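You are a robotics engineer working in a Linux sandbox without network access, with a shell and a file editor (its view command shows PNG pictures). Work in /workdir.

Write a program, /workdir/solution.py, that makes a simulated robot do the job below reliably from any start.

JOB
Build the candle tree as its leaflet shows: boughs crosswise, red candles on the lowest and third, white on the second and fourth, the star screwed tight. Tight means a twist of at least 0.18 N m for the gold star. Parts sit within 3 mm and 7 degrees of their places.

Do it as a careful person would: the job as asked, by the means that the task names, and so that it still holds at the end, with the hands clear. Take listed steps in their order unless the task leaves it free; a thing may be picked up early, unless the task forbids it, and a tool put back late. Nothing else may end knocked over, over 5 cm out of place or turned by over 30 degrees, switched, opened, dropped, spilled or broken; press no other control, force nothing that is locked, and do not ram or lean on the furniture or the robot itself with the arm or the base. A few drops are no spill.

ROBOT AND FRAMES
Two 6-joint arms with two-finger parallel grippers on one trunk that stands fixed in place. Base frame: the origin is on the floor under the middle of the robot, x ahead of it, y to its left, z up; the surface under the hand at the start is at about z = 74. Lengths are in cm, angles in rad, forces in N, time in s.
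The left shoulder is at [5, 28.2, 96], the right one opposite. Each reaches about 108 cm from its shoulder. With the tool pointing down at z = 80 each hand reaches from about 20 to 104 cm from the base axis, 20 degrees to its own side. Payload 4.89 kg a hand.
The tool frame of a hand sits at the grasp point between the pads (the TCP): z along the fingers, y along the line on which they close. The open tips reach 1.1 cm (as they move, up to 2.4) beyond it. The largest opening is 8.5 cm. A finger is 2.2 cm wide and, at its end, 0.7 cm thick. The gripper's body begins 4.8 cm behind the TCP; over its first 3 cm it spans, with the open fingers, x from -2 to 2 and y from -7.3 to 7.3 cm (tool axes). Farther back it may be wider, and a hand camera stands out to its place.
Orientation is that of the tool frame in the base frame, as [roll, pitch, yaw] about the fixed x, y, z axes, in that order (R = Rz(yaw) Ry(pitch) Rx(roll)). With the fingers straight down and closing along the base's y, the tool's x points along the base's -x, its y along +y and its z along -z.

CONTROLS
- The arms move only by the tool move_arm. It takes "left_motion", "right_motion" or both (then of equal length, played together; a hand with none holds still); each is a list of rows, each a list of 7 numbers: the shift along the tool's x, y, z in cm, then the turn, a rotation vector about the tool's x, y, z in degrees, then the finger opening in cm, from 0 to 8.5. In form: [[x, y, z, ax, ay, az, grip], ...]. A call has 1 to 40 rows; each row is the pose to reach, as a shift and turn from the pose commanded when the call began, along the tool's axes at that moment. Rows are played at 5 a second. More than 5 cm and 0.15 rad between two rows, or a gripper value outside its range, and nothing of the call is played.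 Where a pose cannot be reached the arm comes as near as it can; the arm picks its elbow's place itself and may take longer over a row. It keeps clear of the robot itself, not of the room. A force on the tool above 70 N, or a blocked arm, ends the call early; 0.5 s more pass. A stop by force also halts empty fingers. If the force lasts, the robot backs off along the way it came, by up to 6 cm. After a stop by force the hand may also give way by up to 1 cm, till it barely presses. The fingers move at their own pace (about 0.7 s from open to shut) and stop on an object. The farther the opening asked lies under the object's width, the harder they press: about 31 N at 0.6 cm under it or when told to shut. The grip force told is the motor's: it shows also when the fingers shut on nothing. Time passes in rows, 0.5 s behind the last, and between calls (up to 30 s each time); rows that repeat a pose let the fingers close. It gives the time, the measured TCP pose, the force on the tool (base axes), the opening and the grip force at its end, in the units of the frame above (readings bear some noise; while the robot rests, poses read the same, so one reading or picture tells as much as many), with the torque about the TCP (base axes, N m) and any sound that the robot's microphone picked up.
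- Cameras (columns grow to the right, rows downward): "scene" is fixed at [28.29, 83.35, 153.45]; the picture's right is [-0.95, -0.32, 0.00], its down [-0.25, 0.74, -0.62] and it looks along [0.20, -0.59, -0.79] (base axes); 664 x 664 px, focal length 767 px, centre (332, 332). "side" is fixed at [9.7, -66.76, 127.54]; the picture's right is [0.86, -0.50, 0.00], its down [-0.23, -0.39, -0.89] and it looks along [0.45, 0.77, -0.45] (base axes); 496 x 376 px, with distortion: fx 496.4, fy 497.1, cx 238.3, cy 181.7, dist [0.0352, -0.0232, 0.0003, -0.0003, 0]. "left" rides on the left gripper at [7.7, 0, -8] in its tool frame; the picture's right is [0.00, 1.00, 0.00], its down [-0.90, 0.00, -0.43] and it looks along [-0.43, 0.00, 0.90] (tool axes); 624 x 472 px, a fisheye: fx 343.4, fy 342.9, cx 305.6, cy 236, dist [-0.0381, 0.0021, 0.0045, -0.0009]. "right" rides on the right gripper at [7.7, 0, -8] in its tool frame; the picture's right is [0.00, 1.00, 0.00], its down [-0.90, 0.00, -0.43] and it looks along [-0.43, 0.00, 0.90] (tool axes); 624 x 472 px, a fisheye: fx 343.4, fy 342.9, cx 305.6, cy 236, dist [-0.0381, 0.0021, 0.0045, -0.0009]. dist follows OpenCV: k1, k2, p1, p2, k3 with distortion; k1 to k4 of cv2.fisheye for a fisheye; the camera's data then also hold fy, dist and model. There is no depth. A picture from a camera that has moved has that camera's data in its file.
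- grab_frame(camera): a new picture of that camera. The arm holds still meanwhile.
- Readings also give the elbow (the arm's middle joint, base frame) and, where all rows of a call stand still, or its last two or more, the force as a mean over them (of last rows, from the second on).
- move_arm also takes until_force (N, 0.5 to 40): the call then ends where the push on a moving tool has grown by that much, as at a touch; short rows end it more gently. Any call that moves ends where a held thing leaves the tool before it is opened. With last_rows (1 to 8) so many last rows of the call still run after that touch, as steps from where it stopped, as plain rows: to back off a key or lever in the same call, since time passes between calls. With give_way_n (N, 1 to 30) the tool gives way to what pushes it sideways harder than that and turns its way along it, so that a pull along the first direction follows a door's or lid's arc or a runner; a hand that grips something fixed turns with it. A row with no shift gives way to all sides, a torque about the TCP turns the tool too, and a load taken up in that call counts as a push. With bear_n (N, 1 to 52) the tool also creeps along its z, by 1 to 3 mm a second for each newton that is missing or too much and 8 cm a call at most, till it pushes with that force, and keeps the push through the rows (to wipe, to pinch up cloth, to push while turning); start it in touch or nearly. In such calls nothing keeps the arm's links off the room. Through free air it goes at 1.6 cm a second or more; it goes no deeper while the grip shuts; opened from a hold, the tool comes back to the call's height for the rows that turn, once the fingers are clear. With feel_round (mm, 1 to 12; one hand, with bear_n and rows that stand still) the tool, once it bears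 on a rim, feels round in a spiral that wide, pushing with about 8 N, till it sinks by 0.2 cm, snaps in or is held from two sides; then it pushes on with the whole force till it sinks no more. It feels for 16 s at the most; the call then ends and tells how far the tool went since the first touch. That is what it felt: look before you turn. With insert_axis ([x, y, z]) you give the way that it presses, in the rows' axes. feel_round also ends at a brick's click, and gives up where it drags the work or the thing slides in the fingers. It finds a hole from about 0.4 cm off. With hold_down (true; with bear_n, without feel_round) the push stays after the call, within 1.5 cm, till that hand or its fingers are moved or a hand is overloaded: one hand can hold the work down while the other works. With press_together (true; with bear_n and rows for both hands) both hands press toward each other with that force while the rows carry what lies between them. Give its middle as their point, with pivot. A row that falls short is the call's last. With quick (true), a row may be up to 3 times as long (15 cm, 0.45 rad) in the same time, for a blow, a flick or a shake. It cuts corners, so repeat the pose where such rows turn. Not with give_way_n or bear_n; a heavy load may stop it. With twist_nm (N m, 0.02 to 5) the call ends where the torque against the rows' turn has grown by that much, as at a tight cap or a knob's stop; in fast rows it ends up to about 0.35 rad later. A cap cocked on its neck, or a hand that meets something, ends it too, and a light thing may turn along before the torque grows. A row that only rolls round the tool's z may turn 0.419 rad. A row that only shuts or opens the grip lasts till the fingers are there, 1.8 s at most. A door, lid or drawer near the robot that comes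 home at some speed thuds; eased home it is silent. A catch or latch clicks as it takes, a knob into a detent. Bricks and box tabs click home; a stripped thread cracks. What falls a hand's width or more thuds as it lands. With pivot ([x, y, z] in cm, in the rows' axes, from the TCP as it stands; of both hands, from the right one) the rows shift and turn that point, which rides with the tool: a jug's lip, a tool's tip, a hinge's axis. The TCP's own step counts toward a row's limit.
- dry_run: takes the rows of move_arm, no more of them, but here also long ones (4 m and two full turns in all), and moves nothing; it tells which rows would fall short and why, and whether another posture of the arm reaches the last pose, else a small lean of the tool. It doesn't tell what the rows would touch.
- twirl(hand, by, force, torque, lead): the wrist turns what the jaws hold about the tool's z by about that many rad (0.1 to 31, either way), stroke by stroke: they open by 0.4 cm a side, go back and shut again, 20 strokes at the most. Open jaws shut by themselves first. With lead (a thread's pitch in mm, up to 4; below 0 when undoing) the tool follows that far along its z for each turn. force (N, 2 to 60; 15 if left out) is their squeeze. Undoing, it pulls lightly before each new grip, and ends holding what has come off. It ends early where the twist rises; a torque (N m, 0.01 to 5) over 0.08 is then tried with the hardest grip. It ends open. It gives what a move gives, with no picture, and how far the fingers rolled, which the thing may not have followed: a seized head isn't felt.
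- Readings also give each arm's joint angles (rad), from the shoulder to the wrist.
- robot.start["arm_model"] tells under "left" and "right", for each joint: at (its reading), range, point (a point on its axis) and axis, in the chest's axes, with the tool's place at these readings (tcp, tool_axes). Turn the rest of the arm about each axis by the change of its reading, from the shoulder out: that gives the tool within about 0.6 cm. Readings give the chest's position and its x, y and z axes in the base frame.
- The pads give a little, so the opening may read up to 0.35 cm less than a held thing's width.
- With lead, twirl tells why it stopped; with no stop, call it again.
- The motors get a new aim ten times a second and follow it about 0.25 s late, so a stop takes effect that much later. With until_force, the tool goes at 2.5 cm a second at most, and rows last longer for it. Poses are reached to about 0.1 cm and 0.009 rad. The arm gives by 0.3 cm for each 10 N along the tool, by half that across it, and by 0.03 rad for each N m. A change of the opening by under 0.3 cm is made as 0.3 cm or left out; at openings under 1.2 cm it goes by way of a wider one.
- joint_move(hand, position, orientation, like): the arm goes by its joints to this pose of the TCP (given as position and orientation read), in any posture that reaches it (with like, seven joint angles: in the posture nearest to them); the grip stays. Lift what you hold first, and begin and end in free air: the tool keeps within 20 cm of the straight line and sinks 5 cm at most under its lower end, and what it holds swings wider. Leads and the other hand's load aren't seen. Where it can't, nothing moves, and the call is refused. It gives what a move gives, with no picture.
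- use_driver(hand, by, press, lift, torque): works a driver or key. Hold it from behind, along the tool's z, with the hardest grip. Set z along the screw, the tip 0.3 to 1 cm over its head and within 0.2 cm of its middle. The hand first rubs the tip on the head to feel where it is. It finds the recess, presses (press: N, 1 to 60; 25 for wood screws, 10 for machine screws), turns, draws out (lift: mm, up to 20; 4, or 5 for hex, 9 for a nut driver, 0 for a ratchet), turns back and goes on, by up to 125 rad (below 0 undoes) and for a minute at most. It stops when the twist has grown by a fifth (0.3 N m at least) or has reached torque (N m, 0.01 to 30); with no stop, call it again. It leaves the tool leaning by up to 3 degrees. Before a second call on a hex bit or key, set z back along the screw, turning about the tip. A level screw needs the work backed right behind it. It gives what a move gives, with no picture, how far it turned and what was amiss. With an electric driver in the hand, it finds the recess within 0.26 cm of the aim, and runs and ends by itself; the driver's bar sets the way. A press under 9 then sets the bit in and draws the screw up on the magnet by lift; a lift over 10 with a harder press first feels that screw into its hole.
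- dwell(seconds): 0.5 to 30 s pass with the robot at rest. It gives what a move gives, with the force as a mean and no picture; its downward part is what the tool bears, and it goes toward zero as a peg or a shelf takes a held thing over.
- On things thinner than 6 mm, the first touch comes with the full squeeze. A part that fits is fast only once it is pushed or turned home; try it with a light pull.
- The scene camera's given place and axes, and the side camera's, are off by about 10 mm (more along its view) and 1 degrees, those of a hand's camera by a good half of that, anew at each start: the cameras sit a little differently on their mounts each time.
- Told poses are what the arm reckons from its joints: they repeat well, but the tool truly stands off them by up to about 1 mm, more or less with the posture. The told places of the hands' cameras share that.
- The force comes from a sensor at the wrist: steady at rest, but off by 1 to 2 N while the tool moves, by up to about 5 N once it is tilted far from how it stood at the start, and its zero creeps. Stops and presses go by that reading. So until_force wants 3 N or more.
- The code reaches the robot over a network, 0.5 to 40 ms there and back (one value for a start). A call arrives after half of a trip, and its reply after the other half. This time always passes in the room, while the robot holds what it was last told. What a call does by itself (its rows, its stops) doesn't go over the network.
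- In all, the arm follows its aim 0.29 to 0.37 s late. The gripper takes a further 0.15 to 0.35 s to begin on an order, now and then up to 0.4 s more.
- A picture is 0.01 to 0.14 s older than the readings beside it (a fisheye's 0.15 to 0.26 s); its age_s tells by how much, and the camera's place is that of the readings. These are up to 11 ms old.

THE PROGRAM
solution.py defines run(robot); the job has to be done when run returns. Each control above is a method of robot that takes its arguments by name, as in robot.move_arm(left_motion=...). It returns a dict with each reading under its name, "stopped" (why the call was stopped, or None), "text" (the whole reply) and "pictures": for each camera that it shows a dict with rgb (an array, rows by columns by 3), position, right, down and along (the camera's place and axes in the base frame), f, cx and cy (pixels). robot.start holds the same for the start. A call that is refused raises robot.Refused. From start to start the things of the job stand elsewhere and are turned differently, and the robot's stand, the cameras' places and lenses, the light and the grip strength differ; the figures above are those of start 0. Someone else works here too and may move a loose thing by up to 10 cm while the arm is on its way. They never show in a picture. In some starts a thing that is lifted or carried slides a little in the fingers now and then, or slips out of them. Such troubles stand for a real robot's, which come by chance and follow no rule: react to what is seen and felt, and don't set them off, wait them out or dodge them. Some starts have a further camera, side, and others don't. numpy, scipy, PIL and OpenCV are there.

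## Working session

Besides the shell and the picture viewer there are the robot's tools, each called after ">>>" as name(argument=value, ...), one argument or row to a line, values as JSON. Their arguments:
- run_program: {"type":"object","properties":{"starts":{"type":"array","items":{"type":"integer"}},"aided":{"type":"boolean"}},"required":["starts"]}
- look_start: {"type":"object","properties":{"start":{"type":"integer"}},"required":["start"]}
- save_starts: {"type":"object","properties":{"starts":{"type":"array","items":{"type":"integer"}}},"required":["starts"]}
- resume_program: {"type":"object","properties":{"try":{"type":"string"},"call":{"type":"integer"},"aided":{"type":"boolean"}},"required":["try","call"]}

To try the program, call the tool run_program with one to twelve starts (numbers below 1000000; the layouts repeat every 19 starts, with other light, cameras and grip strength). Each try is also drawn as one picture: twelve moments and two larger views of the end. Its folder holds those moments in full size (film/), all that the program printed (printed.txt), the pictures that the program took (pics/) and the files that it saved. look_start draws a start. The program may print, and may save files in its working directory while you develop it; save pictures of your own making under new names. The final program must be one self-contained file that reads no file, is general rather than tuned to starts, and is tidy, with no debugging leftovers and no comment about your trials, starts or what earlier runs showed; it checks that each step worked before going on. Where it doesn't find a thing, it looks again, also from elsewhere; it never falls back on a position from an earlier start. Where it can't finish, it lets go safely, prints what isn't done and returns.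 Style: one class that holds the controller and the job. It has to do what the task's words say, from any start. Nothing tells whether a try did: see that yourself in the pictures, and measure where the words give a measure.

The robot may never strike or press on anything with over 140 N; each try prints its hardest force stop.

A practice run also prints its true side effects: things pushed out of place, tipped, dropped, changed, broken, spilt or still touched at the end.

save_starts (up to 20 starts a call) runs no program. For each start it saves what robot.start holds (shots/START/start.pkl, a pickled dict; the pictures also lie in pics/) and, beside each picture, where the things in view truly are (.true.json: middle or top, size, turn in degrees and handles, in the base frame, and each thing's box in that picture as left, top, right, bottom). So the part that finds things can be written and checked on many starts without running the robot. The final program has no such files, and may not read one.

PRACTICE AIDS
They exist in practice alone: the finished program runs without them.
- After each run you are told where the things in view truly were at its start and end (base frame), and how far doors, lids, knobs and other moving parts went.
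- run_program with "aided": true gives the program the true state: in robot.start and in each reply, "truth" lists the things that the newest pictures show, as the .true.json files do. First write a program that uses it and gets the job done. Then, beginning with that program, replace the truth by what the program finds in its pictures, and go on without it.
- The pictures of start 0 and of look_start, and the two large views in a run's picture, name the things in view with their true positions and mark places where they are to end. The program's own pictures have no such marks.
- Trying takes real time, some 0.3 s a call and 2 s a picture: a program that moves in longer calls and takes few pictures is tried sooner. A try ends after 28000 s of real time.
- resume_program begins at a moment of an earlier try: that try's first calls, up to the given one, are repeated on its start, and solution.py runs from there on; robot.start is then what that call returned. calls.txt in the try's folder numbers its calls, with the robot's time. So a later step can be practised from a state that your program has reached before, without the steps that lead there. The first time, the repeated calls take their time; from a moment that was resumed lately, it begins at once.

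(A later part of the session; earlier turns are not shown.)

```bash
cd /workdir && sed -n 268,405p src/6_job.py
```

```text
        swivel = 4 if held.part.kind == "bough" else 1
        result = fit(held.part, view.tool @ held.inner, [view], (0.05, 0.05, 0.2, 0.2, swivel, 0.2), pivot=pivot)
        DBG("held", self, hand, as_vector(inv(view.tool @ held.inner) @ result.pose), result)
        if result.score > 0.4:
            held.inner = inv(view.tool) @ result.pose

    # ---- picking up

    def pick_options(self, part, purpose, maps):
        """All ways to take a loose part, cheapest first."""
        options = [Record(cost=cost + grasp.cost - 0.01 * SIDE[hand] * pose[1, 3], hand=hand, part=part, grasp=grasp,
                          pose=pose)
                   for hand in HANDS for grasp in grasps(part, purpose)
                   for cost, pose in grasp_options(self.arms[hand], part, part.pose, grasp, maps, twins(part))[:3]]
        return sorted(options, key=lambda option: option.cost)

    def first_reachable(self, plans):
        """The cheapest plan whose poses, and those above them, the robot confirms that it can reach."""
        for plan in sorted(plans, key=lambda plan: plan.cost)[:12]:
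            self.park(OTHER[plan.hand])
            stops = [stop for tool in plan.tools for top in [at_height(tool, 30)] for stop in (top, tool, top)]
            if self.reachable(plan.hand, at_height(self.aim[plan.hand], 34), *stops):
                return plan
            DBG("unreachable", plan.hand, [t[:3, 3] for t in plan.tools])
        return None

    def pick(self, plan):
        hand, part, grasp = plan.hand, plan.part, plan.grasp
        part.pose = plan.pose
        self.travel(hand, self.lookout(hand, part.pose @ grasp.tool, 10), opening=grasp.opening)
        views = [self.look(hand)]
        self.locate(part, views)
        self.go(hand, shift(z=10) @ part.pose @ grasp.tool)
        self.descend(hand, shift(z=4) @ part.pose @ grasp.tool)
        views.append(self.look(hand))
        self.locate(part, views)
        self.descend(hand, shift(z=3) @ part.pose @ grasp.tool, part.pose @ grasp.tool)
        self.close(hand, part, grasp)
        self.move(hand, shift(z=3) @ self.aim[hand], until_force=15)

    def descend(self, hand, *goals):
        """Goes down with a light touch. If something is in the way, backs off and looks at the place again."""
        start = self.aim[hand]
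        if not self.move(hand, *goals, step=0.5, until_force=5) and norm((self.aim[hand] - goals[-1])[:3, 3]) > 0.3:
            self.go(hand, at_height(self.aim[hand], start[2, 3] + 3), step=1)
            self.search(goals[-1])
            raise RuntimeError(f"something is in the way of the {hand} hand")

    def close(self, hand, part, grasp):
        self.move(hand, self.aim[hand], self.aim[hand], opening=0)
        if abs(self.reading[hand + "_width"] - grasp.width + 0.1) > 0.4:
            self.move(hand, self.aim[hand], self.aim[hand], opening=grasp.opening)
            part.pose, part.last_seen = None, part.pose
            raise RuntimeError(f"the fingers missed the {part.name}")
        slip = (inv(self.pose(hand)) @ part.pose @ grasp.tool)[:3, 3]
        self.held[hand] = Record(part=part, width=grasp.width, inner=shift(slip[0], 0, slip[2]) @ inv(grasp.tool))
        DBG("closed", self, hand, part)
        part.pose = None

    def release(self, hand):
        held, self.held[hand] = self.held[hand], None
        held.part.pose = self.pose(hand) @ held.inner
        self.move(hand, self.aim[hand], self.aim[hand], opening=held.width + 1.2)

    def seat_options(self, hand, part, seat, tool, width, maps):
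        """The turns of a part in its seat at which the hand, holding it so, has room, cheapest first."""
        changes = [change for change in twins(part) if lean(change) < 1]
        if len(self.tree) == 1:
            changes += [change @ turn(z=90) for change in changes]
        options = []
        for cost, pose in grasp_options(self.arms[hand], part, seat, Record(tool=tool, opening=width + 1.2), maps, changes):
            change = inv(seat) @ pose
            if part.kind == "bough":
                room = gap(maps, apply(pose, part.skin[abs(part.skin[:, 0]) > 4.5]) + (0, 0, 0.2), 0)
                cost += 50 if room < 0 else 1 / (room + 0.25)
            elif part.kind == "candle":
                cost += 0.5 * abs((change @ tool)[1, 1])
            options.append((cost, change))
        return sorted(options, key=lambda option: option[0])

    def fetch(self, name, seat):
        """Gets a part of this name into a hand, held so that it can be put into the seat."""
        parts = [part for part in self.loose if part.name == name and part.pose is not None]
        if not parts:
            raise RuntimeError(f"no {name} was found")
        maps, plans, at_seat = self.maps(), [], {}
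        for part in parts:
            urgency = 0.3 * max(0, 22 - apart(part.pose, self.stand.pose))
            for plan in self.pick_options(part, "mount", self.maps(part)):
                key = (plan.hand, plan.grasp.tool.tobytes())
                if key not in at_seat:
                    at_seat[key] = self.seat_options(plan.hand, part, seat, plan.grasp.tool, plan.grasp.width, maps)
                for cost, change in at_seat[key][:1]:
                    plan.cost += cost - urgency
                    plan.tools = [plan.pose @ plan.grasp.tool, seat @ change @ plan.grasp.tool]
                    plans.append(plan)
        plan = self.first_reachable(plans)
        DBG("plan", name, len(plans), plan and (plan.hand, round(plan.cost, 2), [as_vector(t @ inv(pointing())) for t in plan.tools]))
        if plan:
            self.pick(plan)
        elif not (parts[0].kind in ("star", "candle") and lean(parts[0].pose) > 45 and self.pass_over(parts[0])):
            self.set_aside(parts[0])

    def pass_over(self, part):
        """Picks up a lying part by its foot and gives it to the other hand, which takes it along its axis."""
        plans = self.pick_options(part, "pass", self.maps(part))
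        for plan in plans:
            plan.tools = [plan.pose @ plan.grasp.tool]
        plan = self.first_reachable(plans)
        if not plan:
            return False
        giver, taker = plan.hand, OTHER[plan.hand]
        grasp, maps = grasps(placed(part, shift()), "mount")[0], self.maps(part)
        meetings = []
        for x, y, z in itertools.product((46, 52, 58), range(-24, 33, 8), (14, 22, 32)):
            pose = shift(x, y, z) @ turn(z=90 * SIDE[taker]) @ turn(y=45)
            for change in twins(part):
                tools = {giver: pose @ plan.grasp.tool, taker: pose @ change @ grasp.tool}
                if abs((change @ grasp.tool)[0, 1]) > 0.99:
                    cost = sum(hazard(self.arms[hand], shift(z=-5) @ tool @ shift(z=-back), 5, maps)
                               for hand, tool in tools.items() for back in (0, 10))
                    meetings.append((cost + z / 100 + 5 / (1 + apart(pose, self.stand.pose)), pose, change))
        _, pose, change = min(meetings, key=lambda meeting: meeting[0])
        self.pick(plan)
        self.travel(giver, pose @ plan.grasp.tool)
        self.check_held(giver, self.look(giver))
        pose = self.pose(giver) @ self.held[giver].inner @ change
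        self.travel(taker, pose @ grasp.tool @ shift(-3, 0, -10), opening=grasp.opening + 1)
        views = []
        for back in (3.5, 0):
            views.append(self.look(taker))
            self.check_grip(giver)
            result = fit(part, pose, views, (0.2, 0.2, 0.15, 1, 2, 1))
            DBG("pass", as_vector(inv(pose) @ result.pose), result.score)
            pose = result.pose if result.score > 0.35 else pose
            self.go(taker, pose @ grasp.tool @ shift(z=-back), step=0.5, until_force=6)
        self.close(taker, placed(part, pose), grasp)
        self.held[taker].part = part
```

```bash
cd /workdir && cat src/2_survey.py src/4_fit.py dev/hook.py dev/build.py dev/common.py
```

```text
# ---------------------------------------------------------------- camera mounts and relief

def grain(view, plane):
    """The table's grain as seen from above, and where bare table shows."""
    pixels, seen = plan_view(view, plane, 1.1)
    warm, yellow, light = chroma(sample(view.rgb, pixels), 1.0)
    wood = (seen & (abs(warm - view.tint[0]) < 0.13) & (abs(yellow - view.tint[1]) < 0.18)).astype(np.uint8)
    wood = cv2.morphologyEx(wood, cv2.MORPH_OPEN, np.ones((9, 9)))
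    wood = cv2.morphologyEx(wood, cv2.MORPH_CLOSE, cv2.getStructuringElement(cv2.MORPH_ELLIPSE, (23, 23)))
    return np.tanh((light - cv2.GaussianBlur(light, (0, 0), 4)) / 0.05), cv2.erode(wood, np.ones((57, 57))) > 0


def grain_matches(views, height, reach):
    """Patches of grain found in two views: the views' numbers, both pixels and a weight matrix."""
    step, half = 0.1, 24
    plane = grid(step, height)
    grains = [grain(view, plane) for view in views]
    wide = half + reach
    found = []
    for row, col in itertools.product(*(range(wide, size - wide, 30) for size in plane.shape[:2])):
        seeing = [k for k, (_, wood) in enumerate(grains) if wood[row, col]]
        for i, j in itertools.combinations(seeing, 2):
            match = cv2.matchTemplate(grains[j][0][row - wide:row + wide + 1, col - wide:col + wide + 1],
                                      grains[i][0][row - half:row + half + 1, col - half:col + half + 1],
                                      cv2.TM_CCOEFF_NORMED)
            a, b = np.unravel_index(match.argmax(), match.shape)
            if match[a, b] < 0.6 or min(a, b) == 0 or max(a, b) == 2 * reach:
                continue
            top = match[a - 1:a + 2, b - 1:b + 2].astype(float)
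            slope = np.array([top[2, 1] - top[0, 1], top[1, 2] - top[1, 0]]) / 2
            skew = (top[0, 2] + top[2, 0] - top[2, 2] - top[0, 0]) / 4
            bend = np.array([[top[:, 1] @ (-1, 2, -1), skew], [skew, top[1] @ (-1, 2, -1)]])
            if np.linalg.eigvalsh(bend)[0] > 0.002:
                offset = np.r_[np.linalg.solve(bend, slope) + (a - reach, b - reach), 0] * step
                found.append((i, j, project(views[i], plane[row, col]), project(views[j], plane[row, col] + offset),
                              np.linalg.cholesky(bend / (1.03 - match[a, b])).T))
    return found


def calibrate(views):
    """Mount error of one camera and the table's height that make the grain agree in all views."""
    state = np.zeros(7)
    told = np.array([view.told for view in views])
    for reach, scales in ((25, (0.3, 0.05)), (5, (0.03,))):
        matches = grain_matches(views, state[6], reach)
        if len(matches) < 60:
            return None
        first, second, here, there, weights = map(np.array, zip(*matches))
        here, there = rays(views[0], here), rays(views[0], there)

        def misses(state):
            poses = told @ motion(state[:6])
            hits = []
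            for index, ray in ((first, here), (second, there)):
                origin, way = poses[index, :3, 3], np.einsum("nij,nj->ni", poses[index, :3, :3], ray)
                hits.append(origin[:, :2] + way[:, :2] * (state[6] - origin[:, 2:]) / way[:, 2:])
            return np.einsum("nij,nj->ni", weights, hits[0] - hits[1]).ravel()

        for scale in scales:
            state = least_squares(misses, state, loss="cauchy", f_scale=scale).x
        for view in views:
            set_mount(view, motion(state[:6]))
    return motion(state[:6]), state[6]


def stereo_points(first, second):
    """Surface points from two views taken at the same height."""
    eye, base = first.pose[:3, 3], second.pose[:2, 3] - first.pose[:2, 3]
    depth, length = eye[2], norm(base)
    step, frame = depth / 280, shift(*eye[:2]) @ turn(z=bearing(base))
    rough = grid(2.0, 0, (-2 * depth, 2 * depth, -2 * depth, 2 * depth))
    a, b = (rough[plan_view(view, apply(frame, rough))[1]] for view in (first, second))
    limits = (b[:, 0].min(), a[:, 0].max(), max(a[:, 1].min(), b[:, 1].min()), min(a[:, 1].max(), b[:, 1].max()))
    if limits[1] - limits[0] < 8 or limits[3] - limits[2] < 8:
        return np.zeros((0, 3))
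    plane = apply(frame, grid(step, 0, limits).transpose(1, 0, 2))
    count = 16 * int(np.ceil(2.0 * length / step / 16))
    images, masks = [], []
    for view in (first, second):
        pixels, seen = plan_view(view, plane)
        logs = np.log(cv2.GaussianBlur(sample(view.rgb, pixels).astype(np.float32), (0, 0), 0.7) + 20)
        detail = np.clip(128 + 350 * (logs - cv2.GaussianBlur(logs, (0, 0), 5)), 0, 255).astype(np.uint8)
        detail[~seen] = 128
        images.append(cv2.copyMakeBorder(detail, 0, 0, count, 8, cv2.BORDER_CONSTANT, value=(128,) * 3))
        masks.append(cv2.erode(seen.astype(np.uint8), np.ones((11, 11))) > 0)
    matcher = cv2.StereoSGBM_create(-4, count, 5, 600, 4800, 1, 63, 8, 80, 2, cv2.STEREO_SGBM_MODE_SGBM_3WAY)
    disparity = matcher.compute(*images)[:, count:-8] / 16
    row, col = np.nonzero(masks[0] & (disparity > -3))
    disparity = disparity[row, col]
    keep = (col > disparity) & masks[1][row, np.clip(col - disparity, 0, plane.shape[1] - 1).astype(int)]
    return eye + (plane[row[keep], col[keep]] - eye) * (length / (length + disparity[keep, None] * step))


def relief(views):
    """Plan map of the height above the table where three pairs of views agree on it; -1 elsewhere."""
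    size = (PLAN[0] // 2, PLAN[1] // 2, 62)
    votes, hits = np.zeros(size, np.uint8), np.zeros(size, bool)
    for first, second in itertools.combinations(views, 2):
        if 0.12 < apart(first.pose, second.pose) / first.pose[2, 3] < 0.42:
            index = np.round((stereo_points(first, second) - (AREA[0], AREA[2], 0)) / (2 * CELL)).astype(int)
            index = index[((index >= 0) & (index < size)).all(1)]
            solid = np.bincount(np.ravel_multi_index(index.T, size), minlength=votes.size).reshape(size) >= 3
            hits |= solid
            votes += ndimage.maximum_filter(solid, (1, 1, 3))
    solid = hits & (votes >= 3)
    heights = np.where(solid.any(2), (size[2] - 1 - solid[..., ::-1].argmax(2)) * 2 * CELL, -1)
    return heights.repeat(2, 0).repeat(2, 1).astype(np.float32)


def disc(radius):
    return cv2.getStructuringElement(cv2.MORPH_ELLIPSE, (2 * int(round(radius / CELL)) + 1,) * 2)


def filled(heights):
    """A relief without stray specks. What is hidden behind a tall thing counts as rising further."""
    known = cv2.morphologyEx((heights >= 0).astype(np.uint8), cv2.MORPH_OPEN, np.ones((5, 5))) > 0
    distance, nearest = ndimage.distance_transform_edt(~known, return_indices=True)
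    heights = cv2.medianBlur(np.maximum(heights[tuple(nearest)], 0), 5)
    heights = np.minimum(heights, np.maximum(cv2.morphologyEx(heights, cv2.MORPH_OPEN, disc(1)), 7))
    return np.minimum(heights + (heights > 7) * distance * CELL, 30).astype(np.float32)
# ---------------------------------------------------------------- finding and measuring parts

def ramp(values, zero, one):
    return np.clip((values - zero) / (one - zero), 0, 1)


def colour_map(view, colour):
    """How well each pixel matches a paint, from 0 to 255."""
    if colour not in view.maps:
        warm, yellow, light = chroma(view.rgb)
        warm, yellow = warm - view.tint[0], yellow - view.tint[1]
        match = {"green": lambda: ramp(warm, -0.18, -0.3) * ramp(yellow, -0.42, -0.3),
                 "red": lambda: ramp(warm - 0.8 * yellow, 0.25, 0.42) * ramp(warm, -0.05, 0.05),
                 "gold": lambda: ramp(yellow - 0.6 * abs(warm), 0.2, 0.38),
                 "white": lambda: (ramp(yellow + 0.5 * warm, -0.04, -0.14) * ramp(abs(warm + 0.1), 0.22, 0.16)
                                   * ramp(light, 3.6, 4.0)),
                 "wood": lambda: ramp(abs(warm - 0.08), 0.34, 0.24) * ramp(abs(yellow - 0.15), 0.4, 0.27),
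                 "any": lambda: np.ones_like(warm)}[colour]()
        view.maps[colour] = (255 * match).astype(np.uint8)
    return view.maps[colour]


def crossing(planes, eye, points):
    """Where sight lines enter a convex piece, 1 being at the points; infinite where they miss it."""
    rate = (points - eye) @ planes[:, :3].T
    rate[abs(rate) < 1e-9] = 1e-9
    at = -(planes[:, :3] @ eye + planes[:, 3]) / rate
    enter, leave = np.where(rate < 0, at, 0).max(1), np.where(rate > 0, at, np.inf).min(1)
    return np.where(enter < leave, enter, np.inf)


def along_loop(loop, eye, spacing):
    """Points at even angles of sight along a closed line, and the line's direction there."""
    corners = np.vstack([loop, loop[:1]])
    steps = np.linspace(0, len(loop), 8 * len(loop) + 1)

    def at(places):
        return np.stack([np.interp(places, np.arange(len(corners)), axis) for axis in corners.T], 1)

    arc = np.r_[0, norm(np.diff(unit(at(steps) - eye), axis=0), axis=1).cumsum()]
    count = max(6, int(arc[-1] / spacing))
    places = np.interp((np.arange(count) + 0.5) * arc[-1] / count, arc, steps)
    return at(places), unit(np.diff(corners, axis=0))[np.minimum(places.astype(int), len(loop) - 1)]


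def visible_edges(view, part, others, floor):
    """Points on a part's outline and marks that a view can see: place, outward normal in the picture, paint."""
    pose = part.pose
    eye = apply(inv(pose), view.pose[:3, 3])
    loops = [(mark, "mark") for mark in part.marks]
    for item in part.pieces:
        sight = unit(item.points - eye)
        ahead = unit(sight.mean(0))
        flat = sight @ np.linalg.svd(ahead[None])[2][1:].T / np.maximum(sight @ ahead, 0.02)[:, None]
        loops.append((item.points[cv2.convexHull(flat.astype(np.float32), returnPoints=False)[:, 0]], item.colour))
    points, tangents, inner, colours = [], [], [], []
    for loop, colour in loops:
        places, ways = along_loop(loop, eye, 3.5 / view.focal[0])
        points.append(places)
        tangents.append(ways)
        inner.append(unit(loop.mean(0) - places))
        colours += [colour] * len(places)
    points, tangents, inner, colours = np.vstack(points), np.vstack(tangents), np.vstack(inner), np.array(colours)
    world = apply(pose, points)
    pixels = project(view, world)
    normals = unit(project(view, apply(pose, points + 0.01 * tangents)) - pixels)[:, ::-1] * (1, -1)
    normals *= -np.sign((normals * (project(view, apply(pose, points + 0.01 * inner)) - pixels)).sum(1))[:, None]
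    keep = (sample(view.free, pixels) == 255) & (world[:, 2] > floor)
    near = 1 - 0.15 / norm(points - eye, axis=1)
    for other in [part] + others:
        local, local_eye = apply(inv(other.pose), world), apply(inv(other.pose), view.pose[:3, 3])
        sight = unit(local - local_eye)
        for item in other.pieces:
            toward = item.centre - local_eye
            close = keep & (toward @ toward - (sight @ toward) ** 2 < (item.radius + 0.2) ** 2)
            if close.any():
                enter = crossing(item.planes + (0, 0, 0, 0.01 if other is part else -0.1), local_eye, local[close])
                keep[close] = (enter > near[close]) & ~(np.isfinite(enter) & (colours[close] == item.colour))
    return points[keep], normals[keep], colours[keep]


def find_edges(view, pixels, normals, colours, reach):
    """For each point the offset along its normal of the likeliest edge, and how distinct that is (0 to 1)."""
    offsets = np.arange(-reach - 3, reach + 4)
    lines = pixels[:, None] + offsets[:, None] * normals[:, None]
    across = normals[:, None, ::-1] * (1, -1)
    profile = sum(sample(view.rgb, lines + k * across).astype(float) for k in (-1, 0, 1)) / 3
    slope = norm(profile[:, 4:-2] - profile[:, 2:-4], axis=2) / (profile.mean((1, 2))[:, None] + 30)
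    slope = np.pad(slope, ((0, 0), (1, 1)), constant_values=9.0)
    paint = np.ones(lines.shape[:2])
    for colour in set(colours) - {"mark"}:
        paint[colours == colour] = sample(colour_map(view, colour), lines[colours == colour]) / 255
    inside, outside = np.maximum(paint[:, :-6], paint[:, 1:-5]), paint[:, 6:]
    strength = slope[:, 1:-1]
    merit = np.sqrt(strength) * (0.15 + 0.2 * inside + np.maximum(inside - outside, 0))
    merit *= (strength >= slope[:, :-2]) & (strength > slope[:, 2:])
    merit *= np.exp(-(offsets[3:-3] / reach) ** 2)
    rows, best = np.arange(len(pixels)), merit.argmax(1)
    before, peak, after = (slope[rows, best + k] for k in range(3))
    fraction = np.clip((after - before) / (2 * np.maximum(2 * peak - before - after, 1e-6)), -0.5, 0.5)
    distinct = ramp(peak, 0.04, 0.22) * (merit[rows, best] > 0) * (0.4 + 0.6 * inside[rows, best])
    return best - reach + fraction, distinct


def fit(part, pose, views, spread, others=(), floor=-1.0, pivot=shift()):
    """Moves a pose till the part's edges lie on those in the pictures.

    `spread` is the expected error along and about the axes of `pivot`, a frame on the part. Gives the
    pose, the share of the visible edges that were found, and the same share for the marks alone."""
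    tries = [align(part, pose, views, spread, others, floor, pivot, reaches)
             for reaches in ((8, 6, 4, 3, 3), (40, 30, 20, 14, 9, 6, 4, 3))]
    DBG("fit", part, pose, views, tries[int(tries[1].score > tries[0].score + 0.02)], others, floor)
    return tries[int(tries[1].score > tries[0].score + 0.02)]


def align(part, pose, views, spread, others, floor, pivot, reaches):
    def moved(change):
        return pose @ pivot @ motion(change) @ inv(pivot)

    spread = np.r_[spread, 0.7]  # the last unknown is a common widening of the outline, in pixels
    state = np.zeros(7)
    for reach in reaches:
        change = (state * spread)[:6]
        now, nudged = moved(change), [moved(change + step) for step in 0.01 * np.eye(6)]
        slopes, offsets, distinct, marked = [], [], [], []
        for view in views:
            hiding = list(others) + [load for load in view.loads if load.skin is not part.skin]
            points, normals, colours = visible_edges(view, placed(part, now), hiding, floor)
            if len(points) < 6:
                continue
            pixels = project(view, apply(now, points))
            offset, weight = find_edges(view, pixels, normals, colours, reach)
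            columns = [((project(view, apply(near, points)) - pixels) * normals).sum(1) / 0.01 for near in nudged]
            slopes.append(np.stack(columns + [colours != "mark"], 1) * spread)
            offsets.append(offset - slopes[-1][:, 6] * state[6])
            distinct.append(weight)
            marked.append(colours == "mark")
        if sum(map(len, offsets)) < 12:
            return Record(pose=pose, score=0.0, marks=0.0)
        slopes, offsets, distinct, marked = map(np.concatenate, (slopes, offsets, distinct, marked))
        step = np.zeros(7)
        for scale in reach * np.array([1.0, 0.5, 0.25, 0.2]):
            weights = distinct / (1 + ((offsets - slopes @ step) / scale) ** 2) / 3
            step = np.linalg.solve(slopes.T * weights @ slopes + np.eye(7), slopes.T * weights @ offsets - state)
        state += step
    found = distinct * ramp(abs(offsets - slopes @ step), 2.0, 1.0)
    return Record(pose=moved((state * spread)[:6]), score=found.mean(),
                  marks=found[marked].mean() if marked.any() else 0.0)


def cells(points):
    """Rows and columns of points in a plan map."""
    index = np.round((np.asarray(points)[..., :2] - (AREA[0], AREA[2])) / CELL).astype(int)
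    return np.clip(index[..., 0], 0, PLAN[0] - 1), np.clip(index[..., 1], 0, PLAN[1] - 1)


def top_map(parts):
    """Plan map of the parts' heights; far below the table where there is none."""
    tops = np.full(PLAN, -99, np.float32)
    for part in parts:
        points = apply(part.pose, part.skin)
        np.maximum.at(tops, cells(points), points[:, 2].astype(np.float32))
    return tops


def evidence(views, heights, region):
    """Plan maps of how well the views agree that there is a surface with each paint."""
    rows, cols = np.nonzero(region)
    padding = -len(rows) % 100 + 100
    rows, cols = np.pad(rows, (0, padding)).reshape(100, -1), np.pad(cols, (0, padding)).reshape(100, -1)
    maps = {colour: np.zeros(PLAN, np.float32) for colour in ("green", "red", "white", "gold", "wood")}
    for level, colours in ((0.9, maps), (4.0, ("red", "white")), (heights[rows, cols] - 0.5, maps)):
        surface = grid(CELL)[rows, cols]
        surface[..., 2] = level
        total, sums = np.full(rows.shape, 0.05), dict.fromkeys(colours, 0.0)
        for view in views:
            pixels, seen = plan_view(view, surface)
            weight = seen * np.square(unit(surface - view.pose[:3, 3])[..., 2]) ** 2
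            total += weight
            for colour in colours:
                sums[colour] += weight * sample(colour_map(view, colour), pixels) / 255
        for colour in colours:
            maps[colour][rows, cols] = np.maximum(maps[colour][rows, cols], sums[colour] / total * (total > 0.8))
    return maps


def candidates(part, rest, plan, allowed, count):
    """Spots at which the outline of a resting part best fits a plan map of its paint."""
    points = apply(rest, part.skin)[:, :2]
    half = int((norm(points, axis=1).max() + 1.5) / CELL)
    shape = np.zeros((2 * half + 1,) * 2, np.float32)
    shape[tuple((np.round(points / CELL).astype(int) + half).T)] = 1
    border = cv2.dilate(shape, disc(1.25)) - cv2.dilate(shape, disc(0.5))
    template = shape / shape.sum() - border / border.sum()
    period = 360 if lean(rest) > 45 else 180 if part.kind in ("bough", "star") else 1
    best, best_yaw = np.zeros(PLAN, np.float32), np.zeros(PLAN)
    for yaw in range(0, period, 3 if part.kind == "bough" else 12):
        turned = cv2.warpAffine(template, cv2.getRotationMatrix2D((half, half), yaw, 1), template.shape)
        match = cv2.filter2D(plan, -1, turned, borderType=cv2.BORDER_CONSTANT)
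        best_yaw[match > best] = yaw
        best = np.maximum(best, match)
    spots = []
    best *= allowed
    while len(spots) < count and best.max() > 0.2:
        row, col = np.unravel_index(best.argmax(), PLAN)
        spots.append(shift(AREA[0] + row * CELL, AREA[2] + col * CELL) @ turn(z=best_yaw[row, col]))
        best[cv2.dilate(top_map([placed(part, spots[-1] @ rest)]), disc(1.5)) > 0] = 0
    return spots


def nearest_views(views, point, count):
    seeing = [view for view in views if sample(view.free, project(view, [point]))[0] == 255]
    return sorted(seeing, key=lambda view: norm(view.pose[:3, 3] - point))[:count]


def believable(part, result, expected=False):
    """Whether a fit shows the part. Less is asked where it is expected than in a search."""
    ease = 0.7 if expected else 1.0
    marked = part.kind == "bough" or (part.kind == "bead" and lean(result.pose) < 45)
    return (result.score > ease * (0.72 if part.colour in ("red", "green") and part.kind != "stand" else 0.55)
            and (result.marks > ease * 0.78 or not marked))


def measure_loose(part, pose, views, others):
    """Fits a loose part. One that lies flat, or stands upright, is taken to do so exactly."""
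    standing = part.kind == "candle" and lean(pose) < 45
    floor = pose[2, 3] + 1.5 if standing else -1
    free = fit(part, pose, views, (0.7, 0.7, 0.7, 6, 6, 6), others, floor=floor)
    foot = RACK_FLOOR if standing and free.pose[2, 3] > RACK_FLOOR / 2 else 0
    if lean(free.pose) < 12 and abs(free.pose[2, 3] - foot) < 0.6:
        level = shift(*middle(placed(part, free.pose))[:2], foot) @ turn(z=bearing(free.pose[:, 0]))
        flat = fit(part, level, views, (0.5, 0.5, 0.005, 0.01, 0.01, 4), others, floor=floor)
        if flat.score > free.score - 0.1:
            return flat
    return free


def read_scene(views):
    """What a set of views from above shows: relief, paints, and where low things such as parts may be."""
    measured = relief(views)
    heights = filled(measured)
    ground = cv2.morphologyEx(heights, cv2.MORPH_OPEN, disc(2.75))
    maps = evidence(views, heights, cv2.dilate(measured, disc(5)) >= 0)
    maps["wood"] *= ramp(heights - ground, 0.9, 1.8) * ramp(heights - ground, 4.6, 3.8)
    low = (cv2.dilate(measured, disc(1)) >= 0) & (cv2.dilate(cv2.erode(heights, disc(1.75)), disc(3.5)) < 8)
    return Record(views=views, measured=measured, peaks=cv2.dilate(heights, disc(0.5)), ground=ground, maps=maps,
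                  low=low)


def detect(wanted, known, scene):
    """Gives a pose to each of the wanted parts that the scene shows, apart from the known parts."""
    known = list(known)
    for name in dict.fromkeys(part.name for part in wanted):
        missing = [part for part in wanted if part.name == name]
        model = missing[0]
        for rest in model.rests:
            if not missing:
                break
            lying = lean(rest) > 45
            yaws = {"stand": (0, 30, 60), "bead": range(0, 180, 20) if lying else (0,),
                    "candle": (0, 180) if lying else (0,)}.get(model.kind, (0,))
            taken = cv2.dilate(top_map(known), disc(0.5)) > 0
            results = []
            allowed = scene.low & (scene.peaks >= (3 if model.kind == "candle" and not lying else 0))
            for spot in candidates(model, rest, scene.maps[model.colour] * ~taken, allowed, len(missing) + 3):
                under = scene.ground[cells(spot[:3, 3])]
                lifts = [RACK_FLOOR] if model.kind == "candle" and not lying else [0] + [under - 0.3] * int(under > 1.2)
                near = nearest_views(scene.views, spot[:3, 3] + (0, 0, 2), 5)
                others = [part for part in known if apart(part.pose, spot) < 20]
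                fits = [measure_loose(model, shift(z=lift) @ spot @ turn(z=yaw) @ rest, near, others)
                        for lift in lifts for yaw in yaws]
                DBG("cand", name, lying, spot[:2, 3], max((round(f.score, 2), round(f.marks, 2)) for f in fits))
                results += [result for result in fits if believable(model, result)]
            for result in sorted(results, key=lambda result: -result.score):
                centre = middle(placed(model, result.pose))
                if missing and all(norm(centre - middle(part)) > 2.5 for part in known if part.colour == model.colour):
                    missing[0].pose = result.pose
                    known.append(missing.pop(0))


# ======== development hook ========
import pickle, time, traceback
np.set_printoptions(precision=2, suppress=True, linewidth=220, legacy="1.25")
_L = Record(out=[], views=[], fits=[], t0=time.process_time(), quiet=False, job=None)
def _p(*a): _L.out.append(" ".join(f"{x:.2f}" if isinstance(x, (float, np.floating)) else str(x) for x in a))
def _true(job, point, kind=""):
    T = [t for t in job.reading.get("truth", []) if kind in t["name"]]
    if not T: return None
    t = min(T, key=lambda t: norm(np.array(t["centre"]) - (0, 0, 74) - point))
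    d = point - t["centre"] + (0, 0, 74)
    return (d, t["yaw"], t["tilt"]) if norm(d) < 3 else None
def DBG(tag, *a):
    if tag == "move":
        job, hand, goal, err, opt = a; r = job.reading; _L.job = job
        heard = [l for l in r["text"].split("\n") if "heard" in l]
        _p("    mv", hand[0], f"t{r['clock']:.0f}", goal[:3, 3], "e", err, "F", r[hand + "_ft_force"], "w", r[hand + "_width"], str(r["stopped"] or "")[:40], *heard)
        if heard: _p("HEARD", *heard)
    elif tag == "look":
        job, v = a; v.number = len(_L.views); v.truth = job.reading.get("truth"); _L.views.append(v); _p("    look", v.number)
    elif tag == "fit":
        part, pose, views, res, others, floor = a
        if len(views) <= 3:
            _L.fits.append((part.name, pose, [v.number for v in views], res, [(o.name, o.pose) for o in others], floor))
            _p("    fit", len(_L.fits) - 1, part.name, [v.number for v in views], as_vector(inv(pose) @ res.pose), res.score, res.marks)
    elif tag == "cand": _p("    cand", *a)
    elif tag == "stock":
        job, scene = a
        _p("stock", [p.name for p in job.missing()], f"cpu {time.process_time() - _L.t0:.0f}")
        for p in job.things(): _p("    ", p.name, middle(p), round(lean(p.pose)), _true(job, middle(p)))
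        f = lambda H: np.where((H < 0)[..., None], 90, cv2.applyColorMap(np.uint8(np.sqrt(np.clip(H, 0, 30) / 30) * 255), cv2.COLORMAP_TURBO))
        cv2.imwrite(f"map{len(_L.views)}.png", np.vstack([f(scene.measured), f(job.maps()[..., 0])]))
    elif tag == "post":
        job, = a; t = _true(job, middle(job.stand), "stand"); _p("post", job.stand.pose[:2, 3], bearing(job.stand.pose[:, 0]), t and (t[0], round(wrap(bearing(job.stand.pose[:, 0]) - t[1], 90), 1)))
    elif tag == "closed":
        job, hand, part = a; _p("closed", part.name, _true(job, middle(part)), job.force(hand), job.reading[hand + "_finger_force"])
    elif tag == "held":
        job, hand, d, res = a; _p("held", d, res.score, "true", _true(job, middle(placed(job.held[hand].part, res.pose))))
    elif tag == "planted":
        job, hand = a[:2]; _p("planted", *a[2:], [t["tilt"] for t in job.reading.get("truth", []) if "bough" in t["name"]])
    elif tag == "added":
        job, part = a; _p("ADDED", part.name, _true(job, middle(part), part.kind), "stand", _true(job, middle(job.stand), "stand"), f"t {job.reading['clock']:.0f} cpu {time.process_time() - _L.t0:.0f}")
    else: _p(tag, *a)
_run, _print = run, print
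def print(*a): _print(*a); _p("PRINT", *a)
def run(robot):
    try: _run(robot)
    except Exception: print(traceback.format_exc()[-1500:])
    open("log.txt", "w").write("\n".join(_L.out) + "\n")
    V = []
    for v in _L.views:
        d = {k: x for k, x in vars(v).items() if k not in ("maps", "free", "rgb", "loads")}
        d["jpg"] = cv2.imencode(".jpg", v.rgb, [cv2.IMWRITE_JPEG_QUALITY, 97, cv2.IMWRITE_JPEG_SAMPLING_FACTOR, cv2.IMWRITE_JPEG_SAMPLING_FACTOR_444])[1].tobytes(); d["loads"] = [(o.name, o.pose) for o in v.loads]; V.append(d)
    j = _L.job
    pickle.dump(dict(views=V, fits=_L.fits, relief=j.relief.astype(np.float16), clutter=j.clutter.astype(np.float16), tree=[(p.name, p.pose) for p in j.tree], loose=[(p.name, p.pose) for p in j.loose]), open("dbg.pkl", "wb"))
import glob,sys,re
src='\n\n\n'.join(open(f).read().strip('\n') for f in sorted(glob.glob('/workdir/src/*.py')))+'\n'
open('/workdir/dev/sol.py','w').write(src+'\n\ndef DBG(*a): pass\n')
mode=sys.argv[1] if len(sys.argv)>1 else ''
if mode=='dev': open('/workdir/solution.py','w').write(src+open('/workdir/dev/hook.py').read()+''.join(open(f).read() for f in sys.argv[2:]))
if mode=='final': open('/workdir/solution.py','w').write(''.join(l for l in src.splitlines(True) if not l.strip().startswith('DBG(')))
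import sys,os,pickle,time,json; sys.path.insert(0,'/workdir/dev')
os.system('cd /workdir && python dev/build.py')
from sol import *
from mont import mont
np.set_printoptions(precision=2,suppress=True,linewidth=200)
def tool_of(read,h):
    T=shift(*read[h+'_position']); T[:3,:3]=Rotation.from_euler('xyz',read[h+'_orientation']).as_matrix(); return T
def old_mount(m):
    return motion(np.r_[m[:3],-np.degrees(m[3:6])])
def load_log(folder,mounts=None):
    V=[]
    for l in pickle.load(open(folder+'/log.pkl','rb')):
        h=l['hand']
        if h not in HANDS: continue
        v=make_view(l['pic'],h,tool_of(l['read'],h),l['read'][h+'_width']); v.told=shift(z=-74)@v.told; v.tool=shift(z=-74)@v.tool; v.truth=l['read'].get('truth'); v.tag=l['tag']; v.read=l['read']
        set_mount(v,old_mount(mounts[h]) if mounts else np.eye(4)); V.append(v)
    return V
def survey(s):
    C=pickle.load(open('/workdir/dev/cal008.pkl','rb'))
    return load_log(f'/workdir/runs/008_start{s}',{h:C[s,h] for h in HANDS})
def bgr(v): return v.rgb[...,::-1].copy()
def prep(V):
    for h in HANDS:
        W=[v for v in V if v.hand==h]
        if W:
            t=table_tint(W[:12])
            for v in W: v.tint=t; v.maps={}
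    return V
def draw(v,part,pose,others=(),floor=-1,size=None,im=None,col=(255,0,255),out=400):
    P,N,C=visible_edges(v,placed(part,pose),list(others),floor)
    if len(P)==0: return np.zeros((out,out,3),np.uint8)
    px=project(v,apply(pose,P)); c=(px.min(0)+px.max(0))/2; size=size or max(np.ptp(px,axis=0).max()*1.15+16,60)
    k=out/size; M=np.array([[k,0,out/2-k*c[0]],[0,k,out/2-k*c[1]]])
    im=cv2.warpAffine(bgr(v),M,(out,out),flags=cv2.INTER_CUBIC)
    for p in px@M[:,:2].T+M[:,2]: cv2.circle(im,tuple(np.round(p*8).astype(int).tolist()),8,col,-1,cv2.LINE_AA,3)
    return im
```

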